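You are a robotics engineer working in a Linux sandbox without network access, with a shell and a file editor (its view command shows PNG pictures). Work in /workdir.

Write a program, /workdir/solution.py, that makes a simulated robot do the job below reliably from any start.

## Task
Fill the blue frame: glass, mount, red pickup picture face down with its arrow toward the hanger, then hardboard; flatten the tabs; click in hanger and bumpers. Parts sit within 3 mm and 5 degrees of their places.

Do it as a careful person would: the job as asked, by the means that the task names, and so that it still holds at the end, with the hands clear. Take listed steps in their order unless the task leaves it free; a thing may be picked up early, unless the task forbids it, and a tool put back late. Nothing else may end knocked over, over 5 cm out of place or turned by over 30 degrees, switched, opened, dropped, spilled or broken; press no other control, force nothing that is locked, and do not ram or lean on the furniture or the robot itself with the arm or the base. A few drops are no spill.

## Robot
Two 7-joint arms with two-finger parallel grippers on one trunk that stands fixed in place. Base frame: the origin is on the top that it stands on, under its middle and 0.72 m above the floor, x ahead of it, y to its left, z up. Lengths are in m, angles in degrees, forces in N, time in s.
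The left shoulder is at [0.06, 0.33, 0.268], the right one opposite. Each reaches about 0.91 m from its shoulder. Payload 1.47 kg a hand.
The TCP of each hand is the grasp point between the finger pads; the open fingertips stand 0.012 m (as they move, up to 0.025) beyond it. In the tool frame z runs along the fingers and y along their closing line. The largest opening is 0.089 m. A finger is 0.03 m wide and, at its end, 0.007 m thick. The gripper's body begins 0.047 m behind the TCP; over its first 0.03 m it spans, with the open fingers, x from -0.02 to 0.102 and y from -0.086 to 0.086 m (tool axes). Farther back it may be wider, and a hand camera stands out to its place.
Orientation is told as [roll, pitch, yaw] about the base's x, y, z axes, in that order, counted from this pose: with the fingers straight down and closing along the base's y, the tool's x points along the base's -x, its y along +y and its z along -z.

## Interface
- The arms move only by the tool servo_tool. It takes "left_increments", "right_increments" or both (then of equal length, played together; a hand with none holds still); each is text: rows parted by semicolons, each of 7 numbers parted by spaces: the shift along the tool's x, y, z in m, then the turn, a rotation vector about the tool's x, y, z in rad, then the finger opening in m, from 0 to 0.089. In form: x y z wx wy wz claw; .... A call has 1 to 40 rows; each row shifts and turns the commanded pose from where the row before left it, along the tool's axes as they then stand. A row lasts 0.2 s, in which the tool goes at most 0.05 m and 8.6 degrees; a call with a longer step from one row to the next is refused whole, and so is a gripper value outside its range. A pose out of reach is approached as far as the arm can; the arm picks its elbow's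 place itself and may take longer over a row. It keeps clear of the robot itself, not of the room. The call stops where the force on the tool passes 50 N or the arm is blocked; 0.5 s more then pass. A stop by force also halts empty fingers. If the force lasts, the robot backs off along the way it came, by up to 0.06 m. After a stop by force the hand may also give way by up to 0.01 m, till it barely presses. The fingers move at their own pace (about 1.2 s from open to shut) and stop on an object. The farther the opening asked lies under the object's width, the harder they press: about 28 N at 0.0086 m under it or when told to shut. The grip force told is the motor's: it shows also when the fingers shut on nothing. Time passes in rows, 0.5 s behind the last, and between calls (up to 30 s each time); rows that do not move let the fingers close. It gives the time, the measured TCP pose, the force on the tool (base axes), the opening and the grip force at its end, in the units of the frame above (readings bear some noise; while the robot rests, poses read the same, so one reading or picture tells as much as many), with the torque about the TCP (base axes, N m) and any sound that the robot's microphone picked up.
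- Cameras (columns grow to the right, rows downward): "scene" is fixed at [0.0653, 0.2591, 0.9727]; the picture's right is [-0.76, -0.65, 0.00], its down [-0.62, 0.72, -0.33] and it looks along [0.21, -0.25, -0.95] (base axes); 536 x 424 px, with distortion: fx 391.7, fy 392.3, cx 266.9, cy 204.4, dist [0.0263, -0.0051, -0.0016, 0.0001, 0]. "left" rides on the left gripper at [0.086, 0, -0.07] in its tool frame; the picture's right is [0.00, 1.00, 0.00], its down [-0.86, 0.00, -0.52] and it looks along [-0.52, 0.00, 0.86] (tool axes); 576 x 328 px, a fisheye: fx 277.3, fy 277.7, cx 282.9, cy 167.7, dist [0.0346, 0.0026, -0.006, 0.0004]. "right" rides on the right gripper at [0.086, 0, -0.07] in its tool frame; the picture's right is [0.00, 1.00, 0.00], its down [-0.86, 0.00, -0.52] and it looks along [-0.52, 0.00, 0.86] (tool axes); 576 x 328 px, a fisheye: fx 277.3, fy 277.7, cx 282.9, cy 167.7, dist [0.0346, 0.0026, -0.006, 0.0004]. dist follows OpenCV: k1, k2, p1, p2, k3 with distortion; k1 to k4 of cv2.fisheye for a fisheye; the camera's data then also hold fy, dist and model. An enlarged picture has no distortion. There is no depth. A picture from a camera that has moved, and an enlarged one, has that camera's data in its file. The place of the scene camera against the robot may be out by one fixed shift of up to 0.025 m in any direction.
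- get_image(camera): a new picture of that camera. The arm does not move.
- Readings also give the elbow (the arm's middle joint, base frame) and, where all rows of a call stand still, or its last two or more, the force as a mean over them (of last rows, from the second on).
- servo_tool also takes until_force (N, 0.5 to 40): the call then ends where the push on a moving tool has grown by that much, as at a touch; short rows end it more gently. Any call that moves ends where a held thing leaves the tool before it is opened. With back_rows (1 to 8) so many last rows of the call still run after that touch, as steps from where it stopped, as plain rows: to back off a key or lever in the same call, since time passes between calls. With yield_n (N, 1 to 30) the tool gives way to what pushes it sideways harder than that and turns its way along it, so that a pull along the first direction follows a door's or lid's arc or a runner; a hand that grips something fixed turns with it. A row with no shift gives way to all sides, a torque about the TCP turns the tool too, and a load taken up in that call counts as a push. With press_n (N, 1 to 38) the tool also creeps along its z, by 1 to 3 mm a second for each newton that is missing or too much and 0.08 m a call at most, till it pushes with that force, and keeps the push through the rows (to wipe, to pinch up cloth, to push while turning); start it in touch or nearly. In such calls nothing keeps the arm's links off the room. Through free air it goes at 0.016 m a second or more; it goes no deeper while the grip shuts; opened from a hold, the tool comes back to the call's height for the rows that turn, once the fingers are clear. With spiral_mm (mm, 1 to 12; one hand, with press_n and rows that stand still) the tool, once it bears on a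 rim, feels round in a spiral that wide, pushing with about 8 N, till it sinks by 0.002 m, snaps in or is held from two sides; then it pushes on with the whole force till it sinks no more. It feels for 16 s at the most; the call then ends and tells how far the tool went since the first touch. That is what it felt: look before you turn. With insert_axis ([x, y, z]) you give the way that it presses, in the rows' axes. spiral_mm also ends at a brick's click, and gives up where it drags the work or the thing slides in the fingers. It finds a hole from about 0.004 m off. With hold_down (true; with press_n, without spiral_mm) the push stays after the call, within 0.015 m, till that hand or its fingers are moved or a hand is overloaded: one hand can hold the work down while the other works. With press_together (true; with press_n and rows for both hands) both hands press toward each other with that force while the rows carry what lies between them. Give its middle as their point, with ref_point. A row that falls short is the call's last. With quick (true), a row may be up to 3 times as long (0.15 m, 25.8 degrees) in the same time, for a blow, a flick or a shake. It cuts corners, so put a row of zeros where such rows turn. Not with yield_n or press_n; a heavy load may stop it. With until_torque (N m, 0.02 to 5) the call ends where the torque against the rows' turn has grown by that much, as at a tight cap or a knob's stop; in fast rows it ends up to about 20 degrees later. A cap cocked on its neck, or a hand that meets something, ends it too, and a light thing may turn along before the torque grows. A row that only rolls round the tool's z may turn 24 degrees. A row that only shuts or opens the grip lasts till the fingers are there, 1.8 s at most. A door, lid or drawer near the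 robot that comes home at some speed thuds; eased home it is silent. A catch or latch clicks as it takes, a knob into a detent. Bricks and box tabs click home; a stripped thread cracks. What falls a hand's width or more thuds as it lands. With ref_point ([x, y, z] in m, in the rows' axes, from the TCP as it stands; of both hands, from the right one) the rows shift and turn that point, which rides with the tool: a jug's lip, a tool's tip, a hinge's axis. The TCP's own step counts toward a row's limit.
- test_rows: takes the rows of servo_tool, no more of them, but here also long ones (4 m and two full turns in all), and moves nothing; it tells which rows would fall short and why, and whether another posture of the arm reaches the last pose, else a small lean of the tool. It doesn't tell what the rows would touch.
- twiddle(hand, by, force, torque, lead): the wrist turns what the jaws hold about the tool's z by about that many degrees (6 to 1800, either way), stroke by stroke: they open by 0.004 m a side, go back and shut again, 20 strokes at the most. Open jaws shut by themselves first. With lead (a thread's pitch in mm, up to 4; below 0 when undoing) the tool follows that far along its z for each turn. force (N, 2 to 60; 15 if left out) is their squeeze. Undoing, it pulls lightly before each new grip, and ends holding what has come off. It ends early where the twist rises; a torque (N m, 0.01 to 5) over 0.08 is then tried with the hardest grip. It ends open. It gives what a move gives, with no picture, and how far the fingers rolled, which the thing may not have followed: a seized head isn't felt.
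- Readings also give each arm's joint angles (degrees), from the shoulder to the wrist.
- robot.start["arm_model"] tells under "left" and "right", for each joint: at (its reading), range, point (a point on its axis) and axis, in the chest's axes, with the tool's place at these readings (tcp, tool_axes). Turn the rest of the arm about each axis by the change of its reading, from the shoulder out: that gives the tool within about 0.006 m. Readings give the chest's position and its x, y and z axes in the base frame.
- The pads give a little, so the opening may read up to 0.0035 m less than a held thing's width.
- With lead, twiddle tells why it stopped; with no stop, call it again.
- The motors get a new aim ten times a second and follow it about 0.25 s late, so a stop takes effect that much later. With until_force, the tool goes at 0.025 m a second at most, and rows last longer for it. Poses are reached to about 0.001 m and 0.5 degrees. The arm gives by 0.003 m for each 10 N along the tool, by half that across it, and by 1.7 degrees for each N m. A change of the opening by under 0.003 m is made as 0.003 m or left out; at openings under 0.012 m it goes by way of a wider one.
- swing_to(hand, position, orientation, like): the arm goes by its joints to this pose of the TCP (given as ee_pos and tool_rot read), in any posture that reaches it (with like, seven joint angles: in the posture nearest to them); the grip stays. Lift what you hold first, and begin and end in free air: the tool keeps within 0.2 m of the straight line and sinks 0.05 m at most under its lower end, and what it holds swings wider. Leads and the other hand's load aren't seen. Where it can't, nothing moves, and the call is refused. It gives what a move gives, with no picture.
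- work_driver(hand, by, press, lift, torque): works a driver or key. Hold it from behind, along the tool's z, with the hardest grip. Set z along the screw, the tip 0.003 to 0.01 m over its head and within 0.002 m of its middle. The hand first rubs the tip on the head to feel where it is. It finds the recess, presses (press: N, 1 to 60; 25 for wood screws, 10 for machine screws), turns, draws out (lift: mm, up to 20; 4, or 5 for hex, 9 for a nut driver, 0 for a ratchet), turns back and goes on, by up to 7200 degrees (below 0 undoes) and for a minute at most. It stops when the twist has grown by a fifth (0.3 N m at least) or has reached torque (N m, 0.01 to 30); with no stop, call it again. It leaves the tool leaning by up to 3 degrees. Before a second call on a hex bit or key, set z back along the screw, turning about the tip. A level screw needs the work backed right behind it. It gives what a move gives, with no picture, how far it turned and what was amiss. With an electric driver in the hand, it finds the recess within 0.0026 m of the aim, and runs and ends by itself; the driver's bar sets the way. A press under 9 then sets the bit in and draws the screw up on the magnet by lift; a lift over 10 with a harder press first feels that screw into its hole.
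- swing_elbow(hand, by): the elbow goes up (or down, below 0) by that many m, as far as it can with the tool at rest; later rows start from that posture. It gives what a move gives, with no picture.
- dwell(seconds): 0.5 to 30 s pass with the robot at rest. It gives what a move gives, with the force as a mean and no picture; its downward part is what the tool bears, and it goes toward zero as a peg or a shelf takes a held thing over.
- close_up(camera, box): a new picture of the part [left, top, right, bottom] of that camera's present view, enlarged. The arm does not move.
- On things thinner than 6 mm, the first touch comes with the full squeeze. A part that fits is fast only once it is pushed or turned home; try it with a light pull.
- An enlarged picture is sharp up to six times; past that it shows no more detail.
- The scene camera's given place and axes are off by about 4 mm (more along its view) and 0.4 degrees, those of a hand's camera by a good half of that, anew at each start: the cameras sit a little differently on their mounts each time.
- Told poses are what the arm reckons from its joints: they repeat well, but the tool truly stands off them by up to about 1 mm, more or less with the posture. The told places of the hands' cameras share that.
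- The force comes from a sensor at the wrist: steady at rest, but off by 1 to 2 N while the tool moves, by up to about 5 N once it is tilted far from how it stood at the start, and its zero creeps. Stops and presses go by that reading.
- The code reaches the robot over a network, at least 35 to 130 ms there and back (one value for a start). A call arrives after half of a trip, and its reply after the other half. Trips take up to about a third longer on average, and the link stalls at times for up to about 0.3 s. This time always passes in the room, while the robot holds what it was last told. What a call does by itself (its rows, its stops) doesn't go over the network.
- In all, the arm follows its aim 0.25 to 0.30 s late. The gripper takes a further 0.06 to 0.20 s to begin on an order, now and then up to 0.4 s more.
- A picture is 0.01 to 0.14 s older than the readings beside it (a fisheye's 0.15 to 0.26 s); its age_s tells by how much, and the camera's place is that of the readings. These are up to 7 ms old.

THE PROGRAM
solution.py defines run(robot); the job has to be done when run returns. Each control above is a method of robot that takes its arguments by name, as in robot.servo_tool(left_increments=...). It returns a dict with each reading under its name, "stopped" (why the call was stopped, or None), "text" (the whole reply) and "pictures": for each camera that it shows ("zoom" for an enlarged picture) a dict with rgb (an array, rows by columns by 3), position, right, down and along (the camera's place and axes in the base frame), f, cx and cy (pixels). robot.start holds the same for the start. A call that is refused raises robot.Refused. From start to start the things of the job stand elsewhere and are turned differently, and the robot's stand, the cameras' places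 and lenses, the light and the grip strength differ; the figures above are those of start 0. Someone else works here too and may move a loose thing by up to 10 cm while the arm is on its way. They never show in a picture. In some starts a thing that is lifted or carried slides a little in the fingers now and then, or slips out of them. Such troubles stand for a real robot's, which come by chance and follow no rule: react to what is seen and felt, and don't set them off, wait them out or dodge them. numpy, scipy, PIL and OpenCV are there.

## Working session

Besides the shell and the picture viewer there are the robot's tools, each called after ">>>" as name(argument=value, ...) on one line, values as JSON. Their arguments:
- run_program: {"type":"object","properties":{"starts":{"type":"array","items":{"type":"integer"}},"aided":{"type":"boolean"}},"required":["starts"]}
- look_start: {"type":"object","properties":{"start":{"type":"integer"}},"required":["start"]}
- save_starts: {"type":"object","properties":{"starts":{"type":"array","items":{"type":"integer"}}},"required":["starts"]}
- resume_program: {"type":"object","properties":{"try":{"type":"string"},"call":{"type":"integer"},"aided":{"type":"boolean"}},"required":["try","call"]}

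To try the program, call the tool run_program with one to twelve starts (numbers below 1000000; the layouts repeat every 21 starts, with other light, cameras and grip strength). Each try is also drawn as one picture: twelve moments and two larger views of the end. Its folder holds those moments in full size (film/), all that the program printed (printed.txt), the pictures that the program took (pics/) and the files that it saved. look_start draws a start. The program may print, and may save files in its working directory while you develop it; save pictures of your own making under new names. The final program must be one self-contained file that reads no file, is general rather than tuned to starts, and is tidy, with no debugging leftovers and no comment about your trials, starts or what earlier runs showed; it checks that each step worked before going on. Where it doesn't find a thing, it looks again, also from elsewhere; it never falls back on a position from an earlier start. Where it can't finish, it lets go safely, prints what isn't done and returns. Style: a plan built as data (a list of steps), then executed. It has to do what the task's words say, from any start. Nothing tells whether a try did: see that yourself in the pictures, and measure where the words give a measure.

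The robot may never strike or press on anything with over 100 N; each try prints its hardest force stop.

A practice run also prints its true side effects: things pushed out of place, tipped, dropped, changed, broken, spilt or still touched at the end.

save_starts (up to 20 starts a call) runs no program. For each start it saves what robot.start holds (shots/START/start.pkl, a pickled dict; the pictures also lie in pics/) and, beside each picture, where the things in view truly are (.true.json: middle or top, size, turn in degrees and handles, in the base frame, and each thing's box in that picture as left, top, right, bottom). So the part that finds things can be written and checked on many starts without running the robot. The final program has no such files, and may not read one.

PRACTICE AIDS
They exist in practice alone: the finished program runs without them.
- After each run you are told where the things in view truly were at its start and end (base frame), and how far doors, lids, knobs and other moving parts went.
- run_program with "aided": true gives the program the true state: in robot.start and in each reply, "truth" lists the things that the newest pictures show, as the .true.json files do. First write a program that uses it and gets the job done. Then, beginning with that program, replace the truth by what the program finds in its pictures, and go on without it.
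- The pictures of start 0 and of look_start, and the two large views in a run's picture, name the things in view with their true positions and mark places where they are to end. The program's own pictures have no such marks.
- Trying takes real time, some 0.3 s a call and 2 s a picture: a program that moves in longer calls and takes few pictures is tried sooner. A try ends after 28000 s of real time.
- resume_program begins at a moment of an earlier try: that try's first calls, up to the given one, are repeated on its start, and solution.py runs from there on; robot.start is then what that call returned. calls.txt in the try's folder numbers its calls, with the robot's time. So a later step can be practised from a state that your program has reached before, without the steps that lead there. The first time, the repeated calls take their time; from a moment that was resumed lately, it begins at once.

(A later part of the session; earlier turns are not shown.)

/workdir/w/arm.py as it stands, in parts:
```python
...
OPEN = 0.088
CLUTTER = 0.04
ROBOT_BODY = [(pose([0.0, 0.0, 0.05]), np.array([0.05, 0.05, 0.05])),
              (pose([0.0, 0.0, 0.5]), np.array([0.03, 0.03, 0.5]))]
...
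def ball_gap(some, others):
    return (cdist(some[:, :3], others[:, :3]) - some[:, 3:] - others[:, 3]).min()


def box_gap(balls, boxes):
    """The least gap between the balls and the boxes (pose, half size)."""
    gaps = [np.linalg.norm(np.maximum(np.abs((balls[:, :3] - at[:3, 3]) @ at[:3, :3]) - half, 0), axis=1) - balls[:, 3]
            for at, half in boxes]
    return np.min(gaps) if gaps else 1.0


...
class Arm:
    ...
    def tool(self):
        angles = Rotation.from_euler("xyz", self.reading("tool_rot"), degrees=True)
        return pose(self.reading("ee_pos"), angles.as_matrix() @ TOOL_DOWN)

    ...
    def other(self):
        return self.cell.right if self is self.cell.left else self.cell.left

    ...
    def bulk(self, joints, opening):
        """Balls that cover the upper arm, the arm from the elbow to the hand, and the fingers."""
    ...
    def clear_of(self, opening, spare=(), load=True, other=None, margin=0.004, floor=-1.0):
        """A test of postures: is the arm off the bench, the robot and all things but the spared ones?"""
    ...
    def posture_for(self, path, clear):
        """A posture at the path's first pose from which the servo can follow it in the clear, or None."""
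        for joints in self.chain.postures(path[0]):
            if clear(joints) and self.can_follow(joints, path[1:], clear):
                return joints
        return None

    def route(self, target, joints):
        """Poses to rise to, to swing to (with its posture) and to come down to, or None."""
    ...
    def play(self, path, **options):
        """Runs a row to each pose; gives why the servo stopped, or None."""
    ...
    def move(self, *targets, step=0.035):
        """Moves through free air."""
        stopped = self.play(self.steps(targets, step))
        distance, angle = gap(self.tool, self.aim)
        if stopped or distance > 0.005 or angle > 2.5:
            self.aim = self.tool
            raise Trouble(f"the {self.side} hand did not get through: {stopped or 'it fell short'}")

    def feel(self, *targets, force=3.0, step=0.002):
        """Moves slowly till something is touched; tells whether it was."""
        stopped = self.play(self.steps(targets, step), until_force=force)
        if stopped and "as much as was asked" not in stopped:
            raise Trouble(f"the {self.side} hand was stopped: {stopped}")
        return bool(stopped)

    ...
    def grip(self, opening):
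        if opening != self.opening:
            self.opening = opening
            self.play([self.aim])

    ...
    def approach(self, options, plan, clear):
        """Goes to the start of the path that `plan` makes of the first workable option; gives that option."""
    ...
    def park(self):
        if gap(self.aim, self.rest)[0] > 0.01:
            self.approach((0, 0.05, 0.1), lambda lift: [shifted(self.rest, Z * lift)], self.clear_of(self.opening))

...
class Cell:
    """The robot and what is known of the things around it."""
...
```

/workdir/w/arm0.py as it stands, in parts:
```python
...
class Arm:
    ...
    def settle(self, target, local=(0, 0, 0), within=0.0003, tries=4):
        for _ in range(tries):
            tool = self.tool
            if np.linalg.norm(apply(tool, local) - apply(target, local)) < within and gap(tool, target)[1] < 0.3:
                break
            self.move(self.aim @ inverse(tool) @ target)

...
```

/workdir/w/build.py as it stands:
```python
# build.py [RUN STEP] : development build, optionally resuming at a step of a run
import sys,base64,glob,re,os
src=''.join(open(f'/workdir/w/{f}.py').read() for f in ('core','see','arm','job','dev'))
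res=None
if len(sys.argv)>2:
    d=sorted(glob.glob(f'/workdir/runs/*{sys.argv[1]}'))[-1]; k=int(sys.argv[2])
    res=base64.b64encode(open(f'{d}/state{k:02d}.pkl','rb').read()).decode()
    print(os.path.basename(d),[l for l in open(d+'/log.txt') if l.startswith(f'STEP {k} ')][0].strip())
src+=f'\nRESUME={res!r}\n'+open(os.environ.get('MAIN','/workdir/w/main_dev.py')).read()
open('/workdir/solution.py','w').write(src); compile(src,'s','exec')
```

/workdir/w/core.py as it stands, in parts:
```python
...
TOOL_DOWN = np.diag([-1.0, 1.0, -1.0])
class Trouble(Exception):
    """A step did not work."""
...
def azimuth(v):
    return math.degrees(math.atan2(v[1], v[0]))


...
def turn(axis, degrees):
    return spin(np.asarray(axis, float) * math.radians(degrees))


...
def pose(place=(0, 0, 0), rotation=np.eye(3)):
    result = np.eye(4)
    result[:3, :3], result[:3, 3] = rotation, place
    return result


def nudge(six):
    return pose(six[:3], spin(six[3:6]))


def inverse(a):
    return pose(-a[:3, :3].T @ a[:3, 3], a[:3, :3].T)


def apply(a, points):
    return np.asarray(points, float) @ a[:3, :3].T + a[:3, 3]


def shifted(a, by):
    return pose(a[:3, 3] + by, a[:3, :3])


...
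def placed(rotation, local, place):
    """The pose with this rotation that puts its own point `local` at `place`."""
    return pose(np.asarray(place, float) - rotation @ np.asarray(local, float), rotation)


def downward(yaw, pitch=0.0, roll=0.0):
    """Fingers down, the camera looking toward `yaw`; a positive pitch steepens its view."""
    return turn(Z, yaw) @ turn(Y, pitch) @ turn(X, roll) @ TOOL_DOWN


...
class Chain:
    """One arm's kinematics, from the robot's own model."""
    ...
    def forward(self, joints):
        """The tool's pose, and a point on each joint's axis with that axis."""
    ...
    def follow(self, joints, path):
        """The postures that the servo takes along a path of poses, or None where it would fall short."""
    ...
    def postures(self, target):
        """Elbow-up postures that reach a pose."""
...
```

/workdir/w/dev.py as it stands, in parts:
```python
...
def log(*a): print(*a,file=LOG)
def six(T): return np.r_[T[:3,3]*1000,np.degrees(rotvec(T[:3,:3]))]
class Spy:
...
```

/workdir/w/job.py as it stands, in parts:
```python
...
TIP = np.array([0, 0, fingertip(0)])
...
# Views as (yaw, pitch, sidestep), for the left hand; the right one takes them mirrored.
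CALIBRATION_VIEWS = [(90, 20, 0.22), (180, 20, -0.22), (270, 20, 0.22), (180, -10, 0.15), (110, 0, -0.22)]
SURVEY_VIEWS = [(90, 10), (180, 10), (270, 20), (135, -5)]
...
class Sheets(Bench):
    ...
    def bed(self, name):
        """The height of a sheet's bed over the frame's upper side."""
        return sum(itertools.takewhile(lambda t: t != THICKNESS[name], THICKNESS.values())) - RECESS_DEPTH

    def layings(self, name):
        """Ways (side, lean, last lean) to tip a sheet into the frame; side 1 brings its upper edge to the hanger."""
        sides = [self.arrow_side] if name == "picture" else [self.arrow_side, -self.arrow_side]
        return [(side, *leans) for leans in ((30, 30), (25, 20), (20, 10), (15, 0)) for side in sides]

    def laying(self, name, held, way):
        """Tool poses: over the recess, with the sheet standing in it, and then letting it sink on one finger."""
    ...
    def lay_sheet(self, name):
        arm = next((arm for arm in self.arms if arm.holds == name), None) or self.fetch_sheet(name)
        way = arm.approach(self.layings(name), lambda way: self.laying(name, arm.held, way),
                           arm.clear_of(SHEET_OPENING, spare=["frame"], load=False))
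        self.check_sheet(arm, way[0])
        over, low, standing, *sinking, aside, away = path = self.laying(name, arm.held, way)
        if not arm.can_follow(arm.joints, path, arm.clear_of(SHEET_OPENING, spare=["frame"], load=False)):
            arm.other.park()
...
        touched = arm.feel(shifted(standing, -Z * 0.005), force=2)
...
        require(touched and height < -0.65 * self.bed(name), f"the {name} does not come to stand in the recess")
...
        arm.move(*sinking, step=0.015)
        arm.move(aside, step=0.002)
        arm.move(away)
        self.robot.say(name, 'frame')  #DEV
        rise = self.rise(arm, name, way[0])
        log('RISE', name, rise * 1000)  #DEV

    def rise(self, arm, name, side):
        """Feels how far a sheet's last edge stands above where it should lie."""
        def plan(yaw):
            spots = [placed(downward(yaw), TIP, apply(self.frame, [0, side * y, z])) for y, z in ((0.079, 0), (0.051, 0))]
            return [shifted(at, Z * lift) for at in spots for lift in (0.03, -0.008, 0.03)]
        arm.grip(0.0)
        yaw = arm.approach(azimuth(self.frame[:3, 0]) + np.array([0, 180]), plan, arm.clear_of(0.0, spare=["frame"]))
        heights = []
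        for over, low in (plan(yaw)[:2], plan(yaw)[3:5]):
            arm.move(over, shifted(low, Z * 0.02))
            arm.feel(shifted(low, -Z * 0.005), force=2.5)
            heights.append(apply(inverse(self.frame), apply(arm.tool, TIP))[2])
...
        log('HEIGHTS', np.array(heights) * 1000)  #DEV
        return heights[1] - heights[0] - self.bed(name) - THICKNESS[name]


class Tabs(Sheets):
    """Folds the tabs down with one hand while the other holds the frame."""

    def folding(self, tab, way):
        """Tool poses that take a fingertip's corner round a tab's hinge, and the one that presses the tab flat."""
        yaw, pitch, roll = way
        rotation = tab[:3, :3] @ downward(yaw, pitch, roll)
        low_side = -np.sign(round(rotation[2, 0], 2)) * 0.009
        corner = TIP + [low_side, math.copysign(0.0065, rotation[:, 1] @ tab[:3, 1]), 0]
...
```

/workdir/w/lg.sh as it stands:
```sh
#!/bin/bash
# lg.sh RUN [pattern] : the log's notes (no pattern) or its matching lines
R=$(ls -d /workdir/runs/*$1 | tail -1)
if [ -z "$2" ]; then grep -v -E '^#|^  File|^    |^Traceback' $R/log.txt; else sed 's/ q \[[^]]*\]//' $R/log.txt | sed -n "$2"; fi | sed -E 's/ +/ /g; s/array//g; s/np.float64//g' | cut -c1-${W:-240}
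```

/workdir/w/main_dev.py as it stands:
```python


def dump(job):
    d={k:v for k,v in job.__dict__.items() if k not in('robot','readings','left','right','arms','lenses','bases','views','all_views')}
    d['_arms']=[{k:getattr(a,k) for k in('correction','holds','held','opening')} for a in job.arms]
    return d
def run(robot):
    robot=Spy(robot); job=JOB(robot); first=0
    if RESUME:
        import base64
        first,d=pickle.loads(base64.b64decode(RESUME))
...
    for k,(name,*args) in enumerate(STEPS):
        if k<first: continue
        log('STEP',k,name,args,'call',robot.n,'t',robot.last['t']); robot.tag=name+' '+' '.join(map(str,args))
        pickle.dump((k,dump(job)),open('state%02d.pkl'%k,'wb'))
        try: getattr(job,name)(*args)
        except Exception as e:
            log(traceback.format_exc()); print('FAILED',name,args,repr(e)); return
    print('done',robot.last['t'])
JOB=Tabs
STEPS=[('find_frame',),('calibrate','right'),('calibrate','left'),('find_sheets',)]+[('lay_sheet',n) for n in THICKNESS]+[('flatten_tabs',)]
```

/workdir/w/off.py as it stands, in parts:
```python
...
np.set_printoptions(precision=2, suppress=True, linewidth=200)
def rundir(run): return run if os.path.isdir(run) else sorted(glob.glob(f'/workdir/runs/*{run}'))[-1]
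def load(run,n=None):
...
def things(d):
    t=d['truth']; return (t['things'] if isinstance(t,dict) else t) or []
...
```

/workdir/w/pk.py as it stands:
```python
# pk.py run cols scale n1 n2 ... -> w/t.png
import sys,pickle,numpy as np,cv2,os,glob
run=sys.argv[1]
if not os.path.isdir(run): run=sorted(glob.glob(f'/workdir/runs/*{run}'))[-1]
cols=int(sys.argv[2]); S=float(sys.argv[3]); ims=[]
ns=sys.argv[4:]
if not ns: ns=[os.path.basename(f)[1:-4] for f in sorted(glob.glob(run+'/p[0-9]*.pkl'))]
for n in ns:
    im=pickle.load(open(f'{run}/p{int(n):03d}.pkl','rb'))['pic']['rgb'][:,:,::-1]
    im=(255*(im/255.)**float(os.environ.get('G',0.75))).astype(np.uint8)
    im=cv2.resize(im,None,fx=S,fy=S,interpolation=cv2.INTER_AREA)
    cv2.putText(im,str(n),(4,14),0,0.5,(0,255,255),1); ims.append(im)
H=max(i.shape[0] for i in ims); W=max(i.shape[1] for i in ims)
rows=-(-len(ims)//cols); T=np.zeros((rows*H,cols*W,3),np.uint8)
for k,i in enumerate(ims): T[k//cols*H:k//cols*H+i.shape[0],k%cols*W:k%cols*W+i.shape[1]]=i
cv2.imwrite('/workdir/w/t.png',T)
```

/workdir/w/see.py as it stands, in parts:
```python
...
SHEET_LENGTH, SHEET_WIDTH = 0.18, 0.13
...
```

View /workdir/w/t.png

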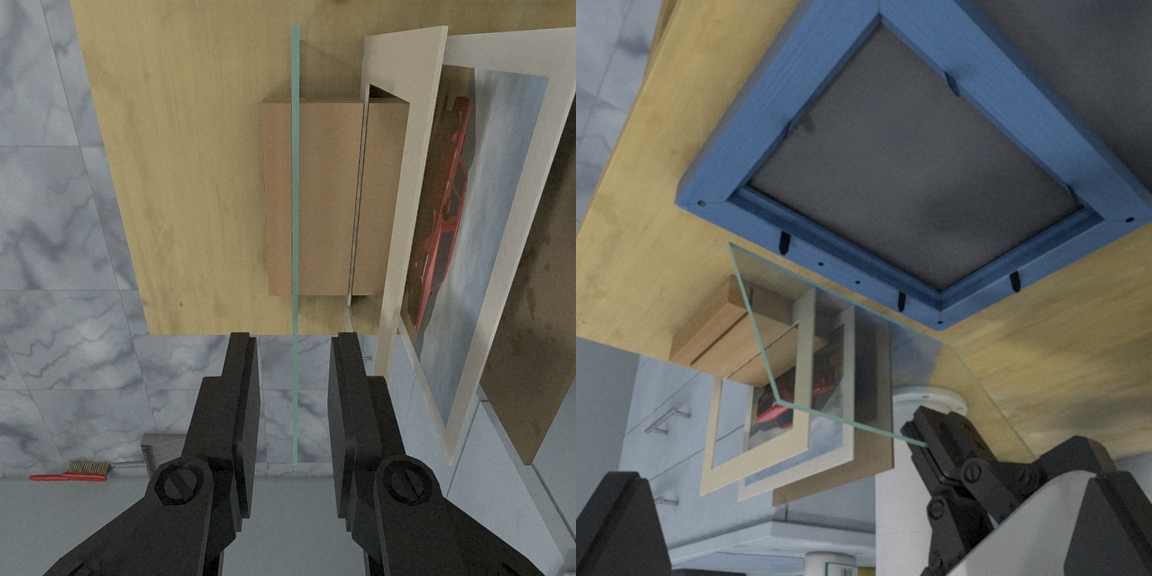

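```bash
cd /workdir; python - <<'E'
s=open('w/arm.py').read()
s=s.replace('''    def feel(self''','''    def settle(self, target, local):
        """Moves to a pose, and on sideways till the readings put a point of the tool where that pose has it."""
        self.move(target, step=0.015)
        for _ in range(5):
            error = (apply(target, local) - apply(self.tool, local)) * [1, 1, 0]
            if np.linalg.norm(error) < 0.0004:
                break
            self.move(shifted(self.aim, 0.8 * error))

    def feel(self''')
open('w/arm.py','w').write(s)
s=open('w/job.py').read()
a=s.index("        arm.move(over, low, step=0.015)"); b=s.index("        arm.grip(SHEET_OPENING)\n        arm.holds = None")
s=s[:a]+'''        arm.move(over)
        for slip in SHEET_SEARCH:
            shift = self.frame[:3, :3] @ slip * [1, 1, 0]
            arm.settle(shifted(low, shift), apply(arm.held, [0, 0, -SHEET_WIDTH]))
            touched = arm.feel(shifted(arm.aim, standing[:3, 3] - low[:3, 3] - Z * 0.005), force=2)
            height = arm.tool[2, 3] - standing[2, 3]
            log('STAND', name, way, touched, height * 1000)  #DEV
            if touched and height < -0.6 * self.bed(name):
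                break
        else:
            arm.move(over)
            raise Trouble(f"the {name} does not come to stand in the recess")
'''+s[b:]
s=s.replace("shift = self.frame[:3, :3] @ slip * [1, 1, 0]","shift = self.frame[:3, :3] @ [slip[0], slip[1] * way[0], 0]")
s=s.replace("SHEET_GRIP, SHEET_OPENING = 0.02, 0.028\n","SHEET_GRIP, SHEET_OPENING = 0.02, 0.028\nSHEET_SEARCH = np.array([(0, 0), (1.2, 0.5), (-1.2, 0.5), (0, 2), (2.5, 1), (-2.5, 1)]) / 1000\n")
open('w/job.py','w').write(s)
E
sed -i "s/if not os.path.isdir(run): run=/run=/" w/pk.py; sed -i "s/def rundir(run): return run if os.path.isdir(run) else sorted/def rundir(run): return sorted/" w/off.py
python w/build.py 021_start0 4
```

```text
021_start0 STEP 4 lay_sheet ['glass'] call 48 t 91.3
```

>>> resume_program(try="021_start0", call=48, aided=true)

```text
start 0: the program ran to its end; ended at 260 s after 121 calls; force stops 0; side effects: none; picture: runs/024_start0/film.png
truly, at the start (base frame, m): blue frame middle [0.3, 0.075, 0.011], turned 179.0 degrees; glass pane middle [0.332, 0.285, 0.069], turned 90.0 degrees; window mount middle [0.294, 0.285, 0.069], turned 90.0 degrees; red pickup picture middle [0.256, 0.285, 0.069], turned 90.0 degrees; small hardboard back middle [0.218, 0.285, 0.069], turned 90.0 degrees; wall bumper middle [0.144, -0.129, 0.008], turned -71.0 degrees; wall bumper middle [0.31, -0.356, 0.008], turned 170.0 degrees; wall bumper middle [0.133, -0.286, 0.008], turned 4.0 degrees; wall bumper middle [0.369, -0.196, 0.008], turned 125.0 degrees; brass hanger middle [0.391, -0.16, 0.006], turned -6.0 degrees; near left steel tab middle [0.352, 0.142, 0.026], turned to 100.0 degrees (shut 0.0, open 100.0); near right steel tab middle [0.252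, 0.144, 0.026], turned to 100.0 degrees (shut 0.0, open 100.0); far right steel tab middle [0.248, 0.009, 0.026], turned to 100.0 degrees (shut 0.0, open 100.0); right steel tab middle [0.207, 0.077, 0.026], turned to 100.0 degrees (shut 0.0, open 100.0)
truly, at the end (base frame, m): blue frame middle [0.3, 0.075, 0.011], turned 179.0 degrees; glass pane middle [0.3, 0.074, 0.011], turned -1.0 degrees; window mount middle [0.3, 0.074, 0.013], turned 179.0 degrees; red pickup picture middle [0.299, 0.075, 0.014], turned 179.0 degrees; small hardboard back middle [0.218, 0.285, 0.069], turned 90.0 degrees; wall bumper middle [0.144, -0.129, 0.008], turned -71.0 degrees; wall bumper middle [0.31, -0.356, 0.008], turned 170.0 degrees; wall bumper middle [0.133, -0.286, 0.008], turned 4.0 degrees; wall bumper middle [0.369, -0.196, 0.008], turned 125.0 degrees; brass hanger middle [0.391, -0.16, 0.006], turned -6.0 degrees; near right steel tab middle [0.252, 0.144, 0.026], turned to 100.0 degrees (shut 0.0, open 100.0); near left steel tab middle [0.352, 0.141, 0.026], turned to 100.0 degrees (shut 0.0, open 100.0); far right steel tab middle [0.248, 0.008, 0.026], turned to 100.0 degrees (shut 0.0, open 100.0); far left steel tab middle [0.348, 0.006, 0.026], turned to 100.0 degrees (shut 0.0, open 100.0); scrap tray middle [0.29, -0.5, 0.013], turned 90.0 degrees; rag middle [0.005, -0.14, 0.002], its own corners [[0.096, -0.243, 0.001], [0.115, -0.214, 0.003], [-0.101, -0.205, 0.004], [-0.112, -0.21, 0.001]], 50% lying open
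truly, parts that move: near left steel tab turns from 0 (shut) to 100 (open) degrees: 100 at the start, 100 to 100 on the way, 100 at the end; near right steel tab turns from 0 (shut) to 100 (open) degrees: 100 at the start, 100 to 100 on the way, 100 at the end; far right steel tab turns from 0 (shut) to 100 (open) degrees: 100 at the start, 100 to 100 on the way, 100 at the end; right steel tab turns from 0 (shut) to 100 (open) degrees: 100 at the start, 100 to 100 on the way, 100 at the end; far left steel tab turns from 0 (shut) to 100 (open) degrees: 100 at the start, 100 to 100 on the way, 100 at the end; left steel tab turns from 0 (shut) to 100 (open) degrees: 100 at the start, 100 to 100 on the way, 100 at the end
FAILED lay_sheet ['hardboard'] Trouble('the left hand finds no free way')
```

```bash
cd /workdir; w/lg.sh start0
```

```text
STEP 4 lay_sheet ['glass'] call 2 t 91.6
RACKED glass 0.8121592013116754 [ 0. -0.43 0. 0. 0. 0. ]
INHAND glass 0.73 [-0.29 0.11 -0.5 -0. -0.27 -0. ] [-0.5 -0.82 0. 0. -0. -0.02]
STAND glass (-1, 30, 30) True 7.793304664936635
STAND glass (-1, 30, 30) True 8.893304664936624
STAND glass (-1, 30, 30) True -0.30669533506336166
 TRUE glass pane [0.3, 0.075, 0.011] -1.0 180 [0.01, 0.012] 
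 TRUE blue frame [0.3, 0.075, 0.011] 179.0 0 [0.002, 0.02] 
HEIGHTS [-0.07 -8.05]
RISE glass -0.47683981516102525
STEP 5 lay_sheet ['mount'] call 46 t 149.8
RACKED mount 0.8458631000889288 [ 0. -0.51 0. 0. 0. 0. ]
INHAND mount 0.8 [-0.71 0.24 -0.21 -0. 0.07 -0. ] [ 0.17 0.51 -0. 0. -0. 0.07]
STAND mount (1, 30, 30) True -0.32983463821539827
 TRUE window mount [0.3, 0.074, 0.013] 179.0 180 [0.012, 0.014] 
 TRUE blue frame [0.3, 0.075, 0.011] 179.0 0 [0.002, 0.02] 
HEIGHTS [-0.05 -6.57]
RISE mount -0.62296612787405
STEP 6 lay_sheet ['picture'] call 86 t 204.6
RACKED picture 0.6698179979991551 [ 0. -2.2 0. 0. 0. 0. ]
INHAND picture 0.75 [-0.69 0.06 -0.59 0. -0.02 0.05] [-0.05 -0.86 -0. 0. -0. 0.09]
STAND picture (1, 30, 30) True -1.4838847033168123
 TRUE red pickup picture [0.299, 0.075, 0.014] 179.0 180 [0.014, 0.015] 
 TRUE blue frame [0.3, 0.075, 0.011] 179.0 0 [0.002, 0.02] 
HEIGHTS [-0.25 -5.37]
RISE picture -0.4240232695730828
STEP 7 lay_sheet ['hardboard'] call 119 t 254.8
<run_path>.Trouble: the left hand finds no free way
```

```bash
cd /workdir; w/lg.sh start0 '/STEP 4/,/STEP 5/p' | sed -n 12,30p; w/lg.sh start0 '/STEP 7/,$p' | grep -v '^ '; cat > w/mock.py <<'E'
# kinematic stand-in for the robot, for planning tests
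import os; os.environ['MORE']='job'
exec(open('/workdir/w/off.py').read())
QUIET=True
def log(*a):
    if not QUIET: print(*a)
class Refused(Exception): pass
class Mock:
    Refused=Refused
    def __init__(s,start,read=None):
        s.start=dict(start); s.tag=''; s.n=0
        if read: s.start.update(read)
        s.r={k:v for k,v in s.start.items() if k!='pictures'}; s.r['stopped']=None
        s.ch={h:Chain(start['arm_model'][h],pose(start['chest position'],np.array(start['chest axes']).T)) for h in('left','right')}
        for h in s.ch: s.set(h,np.array(s.r[h+'_joint angles'],float))
        s.start.update(s.r)
    def set(s,h,q,T=None):
        T=s.ch[h].forward(q)[0] if T is None else T
        s.r=dict(s.r); s.r[h+'_joint angles']=q; s.r[h+'_ee_pos']=T[:3,3].copy(); s.r[h+'_tool_rot']=Rotation.from_matrix(T[:3,:3]@TOOL_DOWN.T).as_euler('xyz',degrees=True); s.r['T'+h]=T
    def say(s,*a): pass
    def swing_to(s,hand,position,orientation,like):
        T=pose(position,Rotation.from_euler('xyz',orientation,degrees=True).as_matrix()@TOOL_DOWN); s.n+=1
        s.set(hand,np.array(like),T); s.r['stopped']=None; return s.r
    def test_rows(s,**k): return {'text':'ok'}
    def servo_tool(s,**k):
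        s.n+=1
        for h in s.ch:
            if h+'_increments' in k:
                T=s.r['T'+h]; path=[]
                for row in k[h+'_increments'].split(';'):
                    v=np.array(row.split(),float); T=T@nudge(v); path.append(T)
                q=s.ch[h].follow(s.r[h+'_joint angles'],path)
                if q is None: s.r=dict(s.r,stopped='fell short (mock)'); return s.r
                s.set(h,q[-1],T); s.r[h+'_grip_width']=v[6]
        s.r['stopped']=None; return s.r
def restore(job,run,k):
    _,d=pickle.load(open(rundir(run)+'/state%02d.pkl'%k,'rb'))
    for a,s in zip(job.arms,d.pop('_arms')): a.__dict__.update(s)
    job.__dict__.update(d)
def shot(n): return pickle.load(open(f'/workdir/shots/{n}/start.pkl','rb'))
E
cat > w/a6.py <<'E'
exec(open('/workdir/w/mock.py').read())
r=Mock(shot(0)); job=Tabs(r); restore(job,'024_start0',7); a=job.left; job.right.park()
sheet=job.racked['hardboard']; out=-Y
for off in (0,0.012,0.024):
  for way in (-out,out):
    at=placed(downward(azimuth(way)),TIP,sheet[:3,3]-Z*SHEET_GRIP+out*off)
    path=[shifted(at,Z*0.05),at,shifted(at,Z*0.05),shifted(at,Z*0.05+out*0.19)]
    clear=a.clear_of(0.022,spare=['hardboard'])
    Q=a.chain.postures(path[0]); print(off,way,[(np.round(q),clear(q),a.chain.follow(q,path[1:]) is not None) for q in Q], a.posture_for(path,clear))
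    q=a.posture_for(path,clear)
    if q is not None: print('route',a.route(path[0],q) is not None,[w for w in job.layings('hardboard') if a.posture_for(job.laying('hardboard',inverse(at)@sheet,w),a.clear_of(SHEET_OPENING,spare=['frame','hardboard'])) is not None])
E
python w/a6.py
```

```text
#15 112 sw r [406.7 -6.1 230.3] [ 0 -35 129] F [-0.2 0.6 -0.3] w 88.7 
#16 pic right [159, 0, 409, 251] lay_sheet glass
INHAND glass 0.73 [-0.29 0.11 -0.5 -0. -0.27 -0. ] [-0.5 -0.82 0. 0. -0. -0.02]
#17 113 se l [298.9 63.7 173.2] [30 0 -2] F [ 0.5 0.1 -1.4] w 2.0 
#18 114 se l [299.8 69.5 144.2] [30 0 -2] F [ 0.2 -0.1 -1.4] w 2.0 
#19 115 se l [298.1 69.6 143.4] [30 0 -2] F [ 0.3 0.1 -1.4] w 2.0 
#20 116 se l [299.7 69.5 144.5] [30 0 -2] F [ 0.6 0. -1.2] w 2.0 
#21 116 se l [298.1 70. 144. ] [30 0 -2] F [ 0.4 0.1 -1.4] w 2.0 
#22 117 se l [299.6 69.7 143.6] [30 0 -2] F [ 0.4 0.1 -1.5] w 2.0 
#23 118 se l [299. 69. 144.3] [30 0 -2] F [ 0.5 0.1 -1.3] w 2.0 
#24 120 se l [298.8 69.3 136. ] [30 0 -2] F [ 0.6 0. -0.9] w 2.0 {'until_force': 2} TOUCH 
STAND glass (-1, 30, 30) True 7.793304664936635
#25 121 se l [300.8 68.8 144.6] [30 0 -2] F [ 0. 0.3 -1.4] w 2.0 
#26 122 se l [300.4 69.3 137.1] [30 0 -2] F [-0.3 -0.4 -0.3] w 2.0 {'until_force': 2} TOUCH 
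STAND glass (-1, 30, 30) True 8.893304664936624
#27 123 se l [298.5 68.6 143.6] [30 0 -1] F [ 0.5 0.1 -1.6] w 2.0 
#28 124 se l [298.5 68.7 144.1] [30 0 -1] F [ 0.3 0. -1.4] w 2.0 
#29 125 se l [299.5 69.4 143.8] [30 0 -1] F [ 0.2 0.2 -1.4] w 2.0 
#30 126 se l [299.4 69.3 143.8] [30 0 -1] F [ 0.2 0.2 -1.5] w 2.0 
STEP 7 lay_sheet ['hardboard'] call 119 t 254.8
#120 258 sw r [ 429.9 -379.7 330.2] [ 0 0 180] F [-0.3 0.1 -0.2] w 88.7 
#121 260 se l [300.8 124.8 74.6] [ 0 0 -1] F [ 0.2 -0.1 -0.2] w 21.9 
Traceback (most recent call last):
<run_path>.Trouble: the left hand finds no free way

0 [0. 1. 0.] [(array([ 16., -71.,   0., 170.,  -0.,  81., -74.]), np.True_, False), (array([ -9., -75.,  20., 169.,  19.,  86., -96.]), np.True_, True), (array([ 41., -76., -20., 169., -19.,  86., -52.]), False, True)] None
0 [-0. -1. -0.] [(array([ 16., -71.,   0., 170.,  -0.,  81., 106.]), np.True_, False), (array([ -9., -75.,  20., 169.,  19.,  86.,  84.]), np.True_, True), (array([ 41., -75., -20., 169., -19.,  86., 128.]), False, True)] None
0.012 [0. 1. 0.] [(array([ 20., -70.,   0., 170.,  -0.,  80., -70.]), np.True_, True), (array([ -5., -74.,  20., 169.,  19.,  84., -91.]), np.True_, True), (array([ 45., -74., -20., 169., -19.,  85., -49.]), False, True)] None
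0.012 [-0. -1. -0.] [(array([ 20., -70.,   0., 170.,  -0.,  80., 110.]), np.True_, True), (array([ -5., -74.,  20., 169.,  19.,  84.,  89.]), np.True_, True), (array([ 45., -74., -20., 169., -19.,  84., 131.]), False, True)] None
0.024 [0. 1. 0.] [(array([ 24., -69.,   0., 169.,  -0.,  79., -66.]), np.True_, True), (array([ -1., -72.,  20., 169.,  19.,  83., -87.]), np.True_, True), (array([ 48., -72., -20., 169., -19.,  83., -46.]), False, True)] None
0.024 [-0. -1. -0.] [(array([ 24., -69.,   0., 169.,  -0.,  79., 114.]), np.True_, True), (array([ -1., -72.,  20., 169.,  19.,  83.,  93.]), np.True_, True), (array([ 48., -72., -20., 169., -19.,  83., 134.]), False, True)] None
```

```bash
cd /workdir; cat >> w/mock.py <<'E'
def why(a,joints,opening,spare=(),other=None):
    boxes={n:b for n,b in a.cell.things.items() if n not in spare}
    upper,lower,tips=a.bulk(joints,opening); partner=np.vstack(a.other.bulk(*(other or (a.other.joints,a.other.opening)))[:2])
    links,outer=np.vstack([upper,lower]),np.vstack([lower,tips])
    g=dict(low=(lower[:,2]-lower[:,3]).min()-CLUTTER,body=box_gap(np.vstack([upper,outer]),ROBOT_BODY)-.006,bases=ball_gap(outer,a.cell.bases)-.006,sh=ball_gap(outer[2:],upper[-1:]),partner=ball_gap(np.vstack([upper,outer]),partner)-.004,
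      side=-1 if ((np.abs(links[:,1])+links[:,3]>0.58)&(links[:,2]-links[:,3]<0.42)).any() else 1)
    for n,b in boxes.items(): g['L'+n]=box_gap(links,[b])-.008; g['T'+n]=box_gap(tips,[b])-.004
    return {k:round(float(v)*1000,1) for k,v in g.items() if v<0}
E
cat >> w/a6.py <<'E'
at=placed(downward(90),TIP,sheet[:3,3]-Z*SHEET_GRIP+out*0.012); path=[shifted(at,Z*0.05),at,shifted(at,Z*0.05),shifted(at,Z*0.05+out*0.19)]
print([why(a,q,0.022,['hardboard']) for q in a.chain.follow(a.chain.postures(path[0])[0],path[1:])])
E
python w/a6.py | tail -1
cat > w/x2.py <<'E'
def run(robot):
    robot=Spy(robot,False); c=Cell(robot); a=c.left; c.right.park()
    T=pose([0.3,0.07,0.15],turn(X,30)@downward(-1.7))
    a.approach([T],lambda t:[t],a.clear_of(OPEN))
    for name,d in (('x',X*0.0003),('z',-Z*0.0007)):
        for k in range(16):
            a.move(shifted(T,d*k)); e=six(a.tool@inverse(a.aim)); log(name,k,(a.tool[:3,3]-a.aim[:3,3])*1000,e[3:],a.tool[:3,3]*1000,a.joints)
    for k in range(3):
        a.play([a.aim]); log('still',(a.tool[:3,3]-a.aim[:3,3])*1000,six(a.tool@inverse(a.aim))[3:])
E
MAIN=w/x2.py python w/build.py
```

```text
[{}, {'sh': -18.0}, {}, {}, {}, {}, {}, {}, {}, {}, {}, {}]
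```

>>> run_program(starts=[0])

```text
start 0: the program ran to its end; ended at 33 s after 37 calls; force stops 0; side effects: none; picture: runs/025_start0/film.png
truly, at the start (base frame, m): blue frame middle [0.3, 0.075, 0.011], turned 179.0 degrees; glass pane middle [0.332, 0.285, 0.069], turned 90.0 degrees; window mount middle [0.294, 0.285, 0.069], turned 90.0 degrees; red pickup picture middle [0.256, 0.285, 0.069], turned 90.0 degrees; small hardboard back middle [0.218, 0.285, 0.069], turned 90.0 degrees; wall bumper middle [0.144, -0.129, 0.008], turned -71.0 degrees; wall bumper middle [0.31, -0.356, 0.008], turned 170.0 degrees; wall bumper middle [0.133, -0.286, 0.008], turned 4.0 degrees; wall bumper middle [0.369, -0.196, 0.008], turned 125.0 degrees; brass hanger middle [0.391, -0.16, 0.006], turned -6.0 degrees; near left steel tab middle [0.352, 0.142, 0.026], turned to 100.0 degrees (shut 0.0, open 100.0); near right steel tab middle [0.252, 0.144, 0.026], turned to 100.0 degrees (shut 0.0, open 100.0); far right steel tab middle [0.248, 0.009, 0.026], turned to 100.0 degrees (shut 0.0, open 100.0); right steel tab middle [0.207, 0.077, 0.026], turned to 100.0 degrees (shut 0.0, open 100.0)
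truly, at the end (base frame, m): blue frame middle [0.3, 0.075, 0.011], turned 179.0 degrees; glass pane middle [0.332, 0.285, 0.069], turned 90.0 degrees; window mount middle [0.294, 0.285, 0.069], turned 90.0 degrees; red pickup picture middle [0.256, 0.285, 0.069], turned 90.0 degrees; small hardboard back middle [0.218, 0.285, 0.069], turned 90.0 degrees; wall bumper middle [0.144, -0.129, 0.008], turned -71.0 degrees; wall bumper middle [0.31, -0.356, 0.008], turned 170.0 degrees; wall bumper middle [0.133, -0.286, 0.008], turned 4.0 degrees; wall bumper middle [0.369, -0.196, 0.008], turned 125.0 degrees; brass hanger middle [0.391, -0.16, 0.006], turned -6.0 degrees; far right steel tab middle [0.248, 0.009, 0.026], turned to 100.0 degrees (shut 0.0, open 100.0); near left steel tab middle [0.352, 0.142, 0.026], turned to 100.0 degrees (shut 0.0, open 100.0); right steel tab middle [0.207, 0.077, 0.026], turned to 100.0 degrees (shut 0.0, open 100.0); scrap tray middle [0.29, -0.5, 0.013], turned 90.0 degrees; rag middle [0.005, -0.14, 0.002], its own corners [[0.096, -0.243, 0.001], [0.115, -0.214, 0.003], [-0.101, -0.205, 0.004], [-0.112, -0.21, 0.001]], 50% lying open
truly, parts that move: near left steel tab turns from 0 (shut) to 100 (open) degrees: 100 at the start, 100 to 100 on the way, 100 at the end; near right steel tab turns from 0 (shut) to 100 (open) degrees: 100 at the start, 100 to 100 on the way, 100 at the end; far right steel tab turns from 0 (shut) to 100 (open) degrees: 100 at the start, 100 to 100 on the way, 100 at the end; right steel tab turns from 0 (shut) to 100 (open) degrees: 100 at the start, 100 to 100 on the way, 100 at the end
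```

```bash
cd /workdir; w/lg.sh start0
```

```text
x 0 [-0.1 0. -0.2] [0.01 0.05 0.07] [299.9 70. 149.8] [ 59.7 3.8 -2.4 125.9 -15.9 76.7 -117.1]
x 1 [-0.4 -0.1 -0.2] [0.01 0.05 0.07] [299.9 69.9 149.8] [ 59.7 3.8 -2.4 125.9 -15.9 76.7 -117.1]
x 2 [-0.7 0. -0.2] [0.01 0.05 0.07] [299.9 70. 149.8] [ 59.7 3.8 -2.4 125.9 -15.9 76.7 -117.1]
x 3 [ 0.3 -0.1 -0.2] [0.01 0.05 0.17] [301.2 69.9 149.8] [ 59.6 3.9 -2.4 125.7 -15.9 76.7 -117.2]
x 4 [ 0. -0.3 -0.2] [0.01 0.05 0.07] [301.2 69.7 149.8] [ 59.6 3.9 -2.4 125.7 -15.9 76.7 -117.2]
x 5 [-0.3 -0.3 -0.2] [0.01 0.05 0.07] [301.2 69.7 149.8] [ 59.6 3.9 -2.4 125.7 -15.9 76.7 -117.2]
x 6 [-0.6 -0.3 -0.2] [0.01 0.05 0.07] [301.2 69.7 149.8] [ 59.6 3.9 -2.4 125.7 -15.9 76.7 -117.2]
x 7 [ 0. 0.5 -0.2] [0.01 0.05 0.17] [302.1 70.5 149.8] [ 59.5 3.9 -2.5 125.8 -16. 76.7 -117.3]
x 8 [-0.4 0.4 -0.2] [0.01 0.05 0.07] [302. 70.4 149.8] [ 59.5 3.9 -2.5 125.8 -16. 76.7 -117.3]
x 9 [ 0.1 -0.4 -0.3] [0.01 0.05 0.17] [302.8 69.6 149.7] [ 59.5 4.1 -2.5 125.5 -16. 76.7 -117.3]
x 10 [-0.2 -0.3 -0.4] [0.01 0.05 0.07] [302.8 69.7 149.6] [ 59.5 4.1 -2.5 125.5 -16. 76.7 -117.3]
x 11 [ 0.2 0.3 -0.4] [0.01 0.05 0.17] [303.5 70.3 149.6] [ 59.4 4.1 -2.5 125.6 -16. 76.7 -117.4]
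x 12 [-0.2 0.2 -0.4] [0.01 0.05 0.07] [303.4 70.2 149.6] [ 59.4 4.1 -2.5 125.6 -16. 76.7 -117.4]
x 13 [-0.5 0.2 -0.4] [0.01 0.05 0.07] [303.4 70.2 149.6] [ 59.4 4.1 -2.5 125.6 -16. 76.7 -117.4]
x 14 [-0.1 -0.3 -0.3] [0.01 0.05 0.07] [304.1 69.7 149.7] [ 59.4 4.3 -2.5 125.4 -16. 76.7 -117.4]
x 15 [-0.4 -0.3 -0.4] [0.01 0.05 0.07] [304.1 69.7 149.6] [ 59.4 4.2 -2.5 125.4 -16. 76.7 -117.4]
z 0 [-0.7 0. -0.6] [0.01 0.05 0.07] [299.3 70. 149.4] [ 59.6 3.7 -2.2 126. -15.9 76.7 -117. ]
z 1 [-0.5 0.2 0.1] [0.01 0.05 0.07] [299.5 70.2 149.4] [ 59.6 3.8 -2.3 126. -15.9 76.7 -117. ]
z 2 [-0.5 0.2 0. ] [0.01 0.05 0.17] [299.5 70.2 148.6] [ 59.6 3.9 -2.3 126.1 -15.9 76.5 -117. ]
z 3 [-0.5 0.2 0.7] [0.01 0.05 0.07] [299.5 70.2 148.6] [ 59.6 3.8 -2.3 126.1 -15.9 76.5 -117. ]
z 4 [-0.4 0.1 0. ] [0.01 0.05 0.07] [299.6 70.1 147.2] [ 59.5 4. -2.3 126.1 -15.9 76.4 -116.9]
z 5 [-0.5 0. -0.3] [0.01 0.05 0.07] [299.5 70. 146.2] [ 59.5 4. -2.3 126.2 -15.9 76.2 -116.9]
z 6 [-0.5 0. 0.5] [0.01 0.05 0.07] [299.5 70. 146.3] [ 59.5 4. -2.3 126.2 -15.9 76.2 -116.9]
z 7 [-0.5 0.1 0. ] [0.01 0.05 0.07] [299.5 70.1 145.1] [ 59.5 4.1 -2.2 126.3 -15.9 76. -116.8]
z 8 [-0.3 0. -0.1] [0.01 0.05 0.17] [299.7 70. 144.3] [ 59.5 4.2 -2.2 126.3 -15.9 75.9 -116.8]
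z 9 [-0.4 0. 0.7] [0.01 0.05 0.07] [299.6 70. 144.4] [ 59.5 4.2 -2.2 126.4 -15.9 75.9 -116.8]
z 10 [-0.5 0.2 0.2] [0.01 0.05 0.07] [299.5 70.2 143.2] [ 59.5 4.3 -2.2 126.4 -15.9 75.7 -116.8]
z 11 [-0.5 0.1 -0.1] [0.01 0.05 0.07] [299.5 70.1 142.2] [ 59.5 4.4 -2.2 126.5 -16. 75.6 -116.7]
z 12 [-0.5 0.1 0.6] [0.01 0.05 0.07] [299.5 70.1 142.2] [ 59.5 4.4 -2.2 126.5 -16. 75.5 -116.7]
z 13 [-0.5 0.1 0.2] [0.01 0.05 0.17] [299.5 70.1 141.1] [ 59.4 4.5 -2.2 126.6 -16. 75.4 -116.7]
z 14 [-0.5 0.1 1. ] [0.01 0.05 0.07] [299.5 70.1 141.2] [ 59.5 4.5 -2.2 126.6 -16. 75.4 -116.7]
z 15 [0.5 0.8 0.4] [0.01 0.05 0.17] [300.5 70.8 139.9] [ 59.4 4.6 -2.3 126.7 -16. 75.2 -116.8]
still [0.4 0.6 0.5] [0.01 0.05 0.07]
still [0.4 0.7 0.5] [0.01 0.05 0.07]
still [0.4 0.6 0.5] [0.01 0.05 0.07]
```

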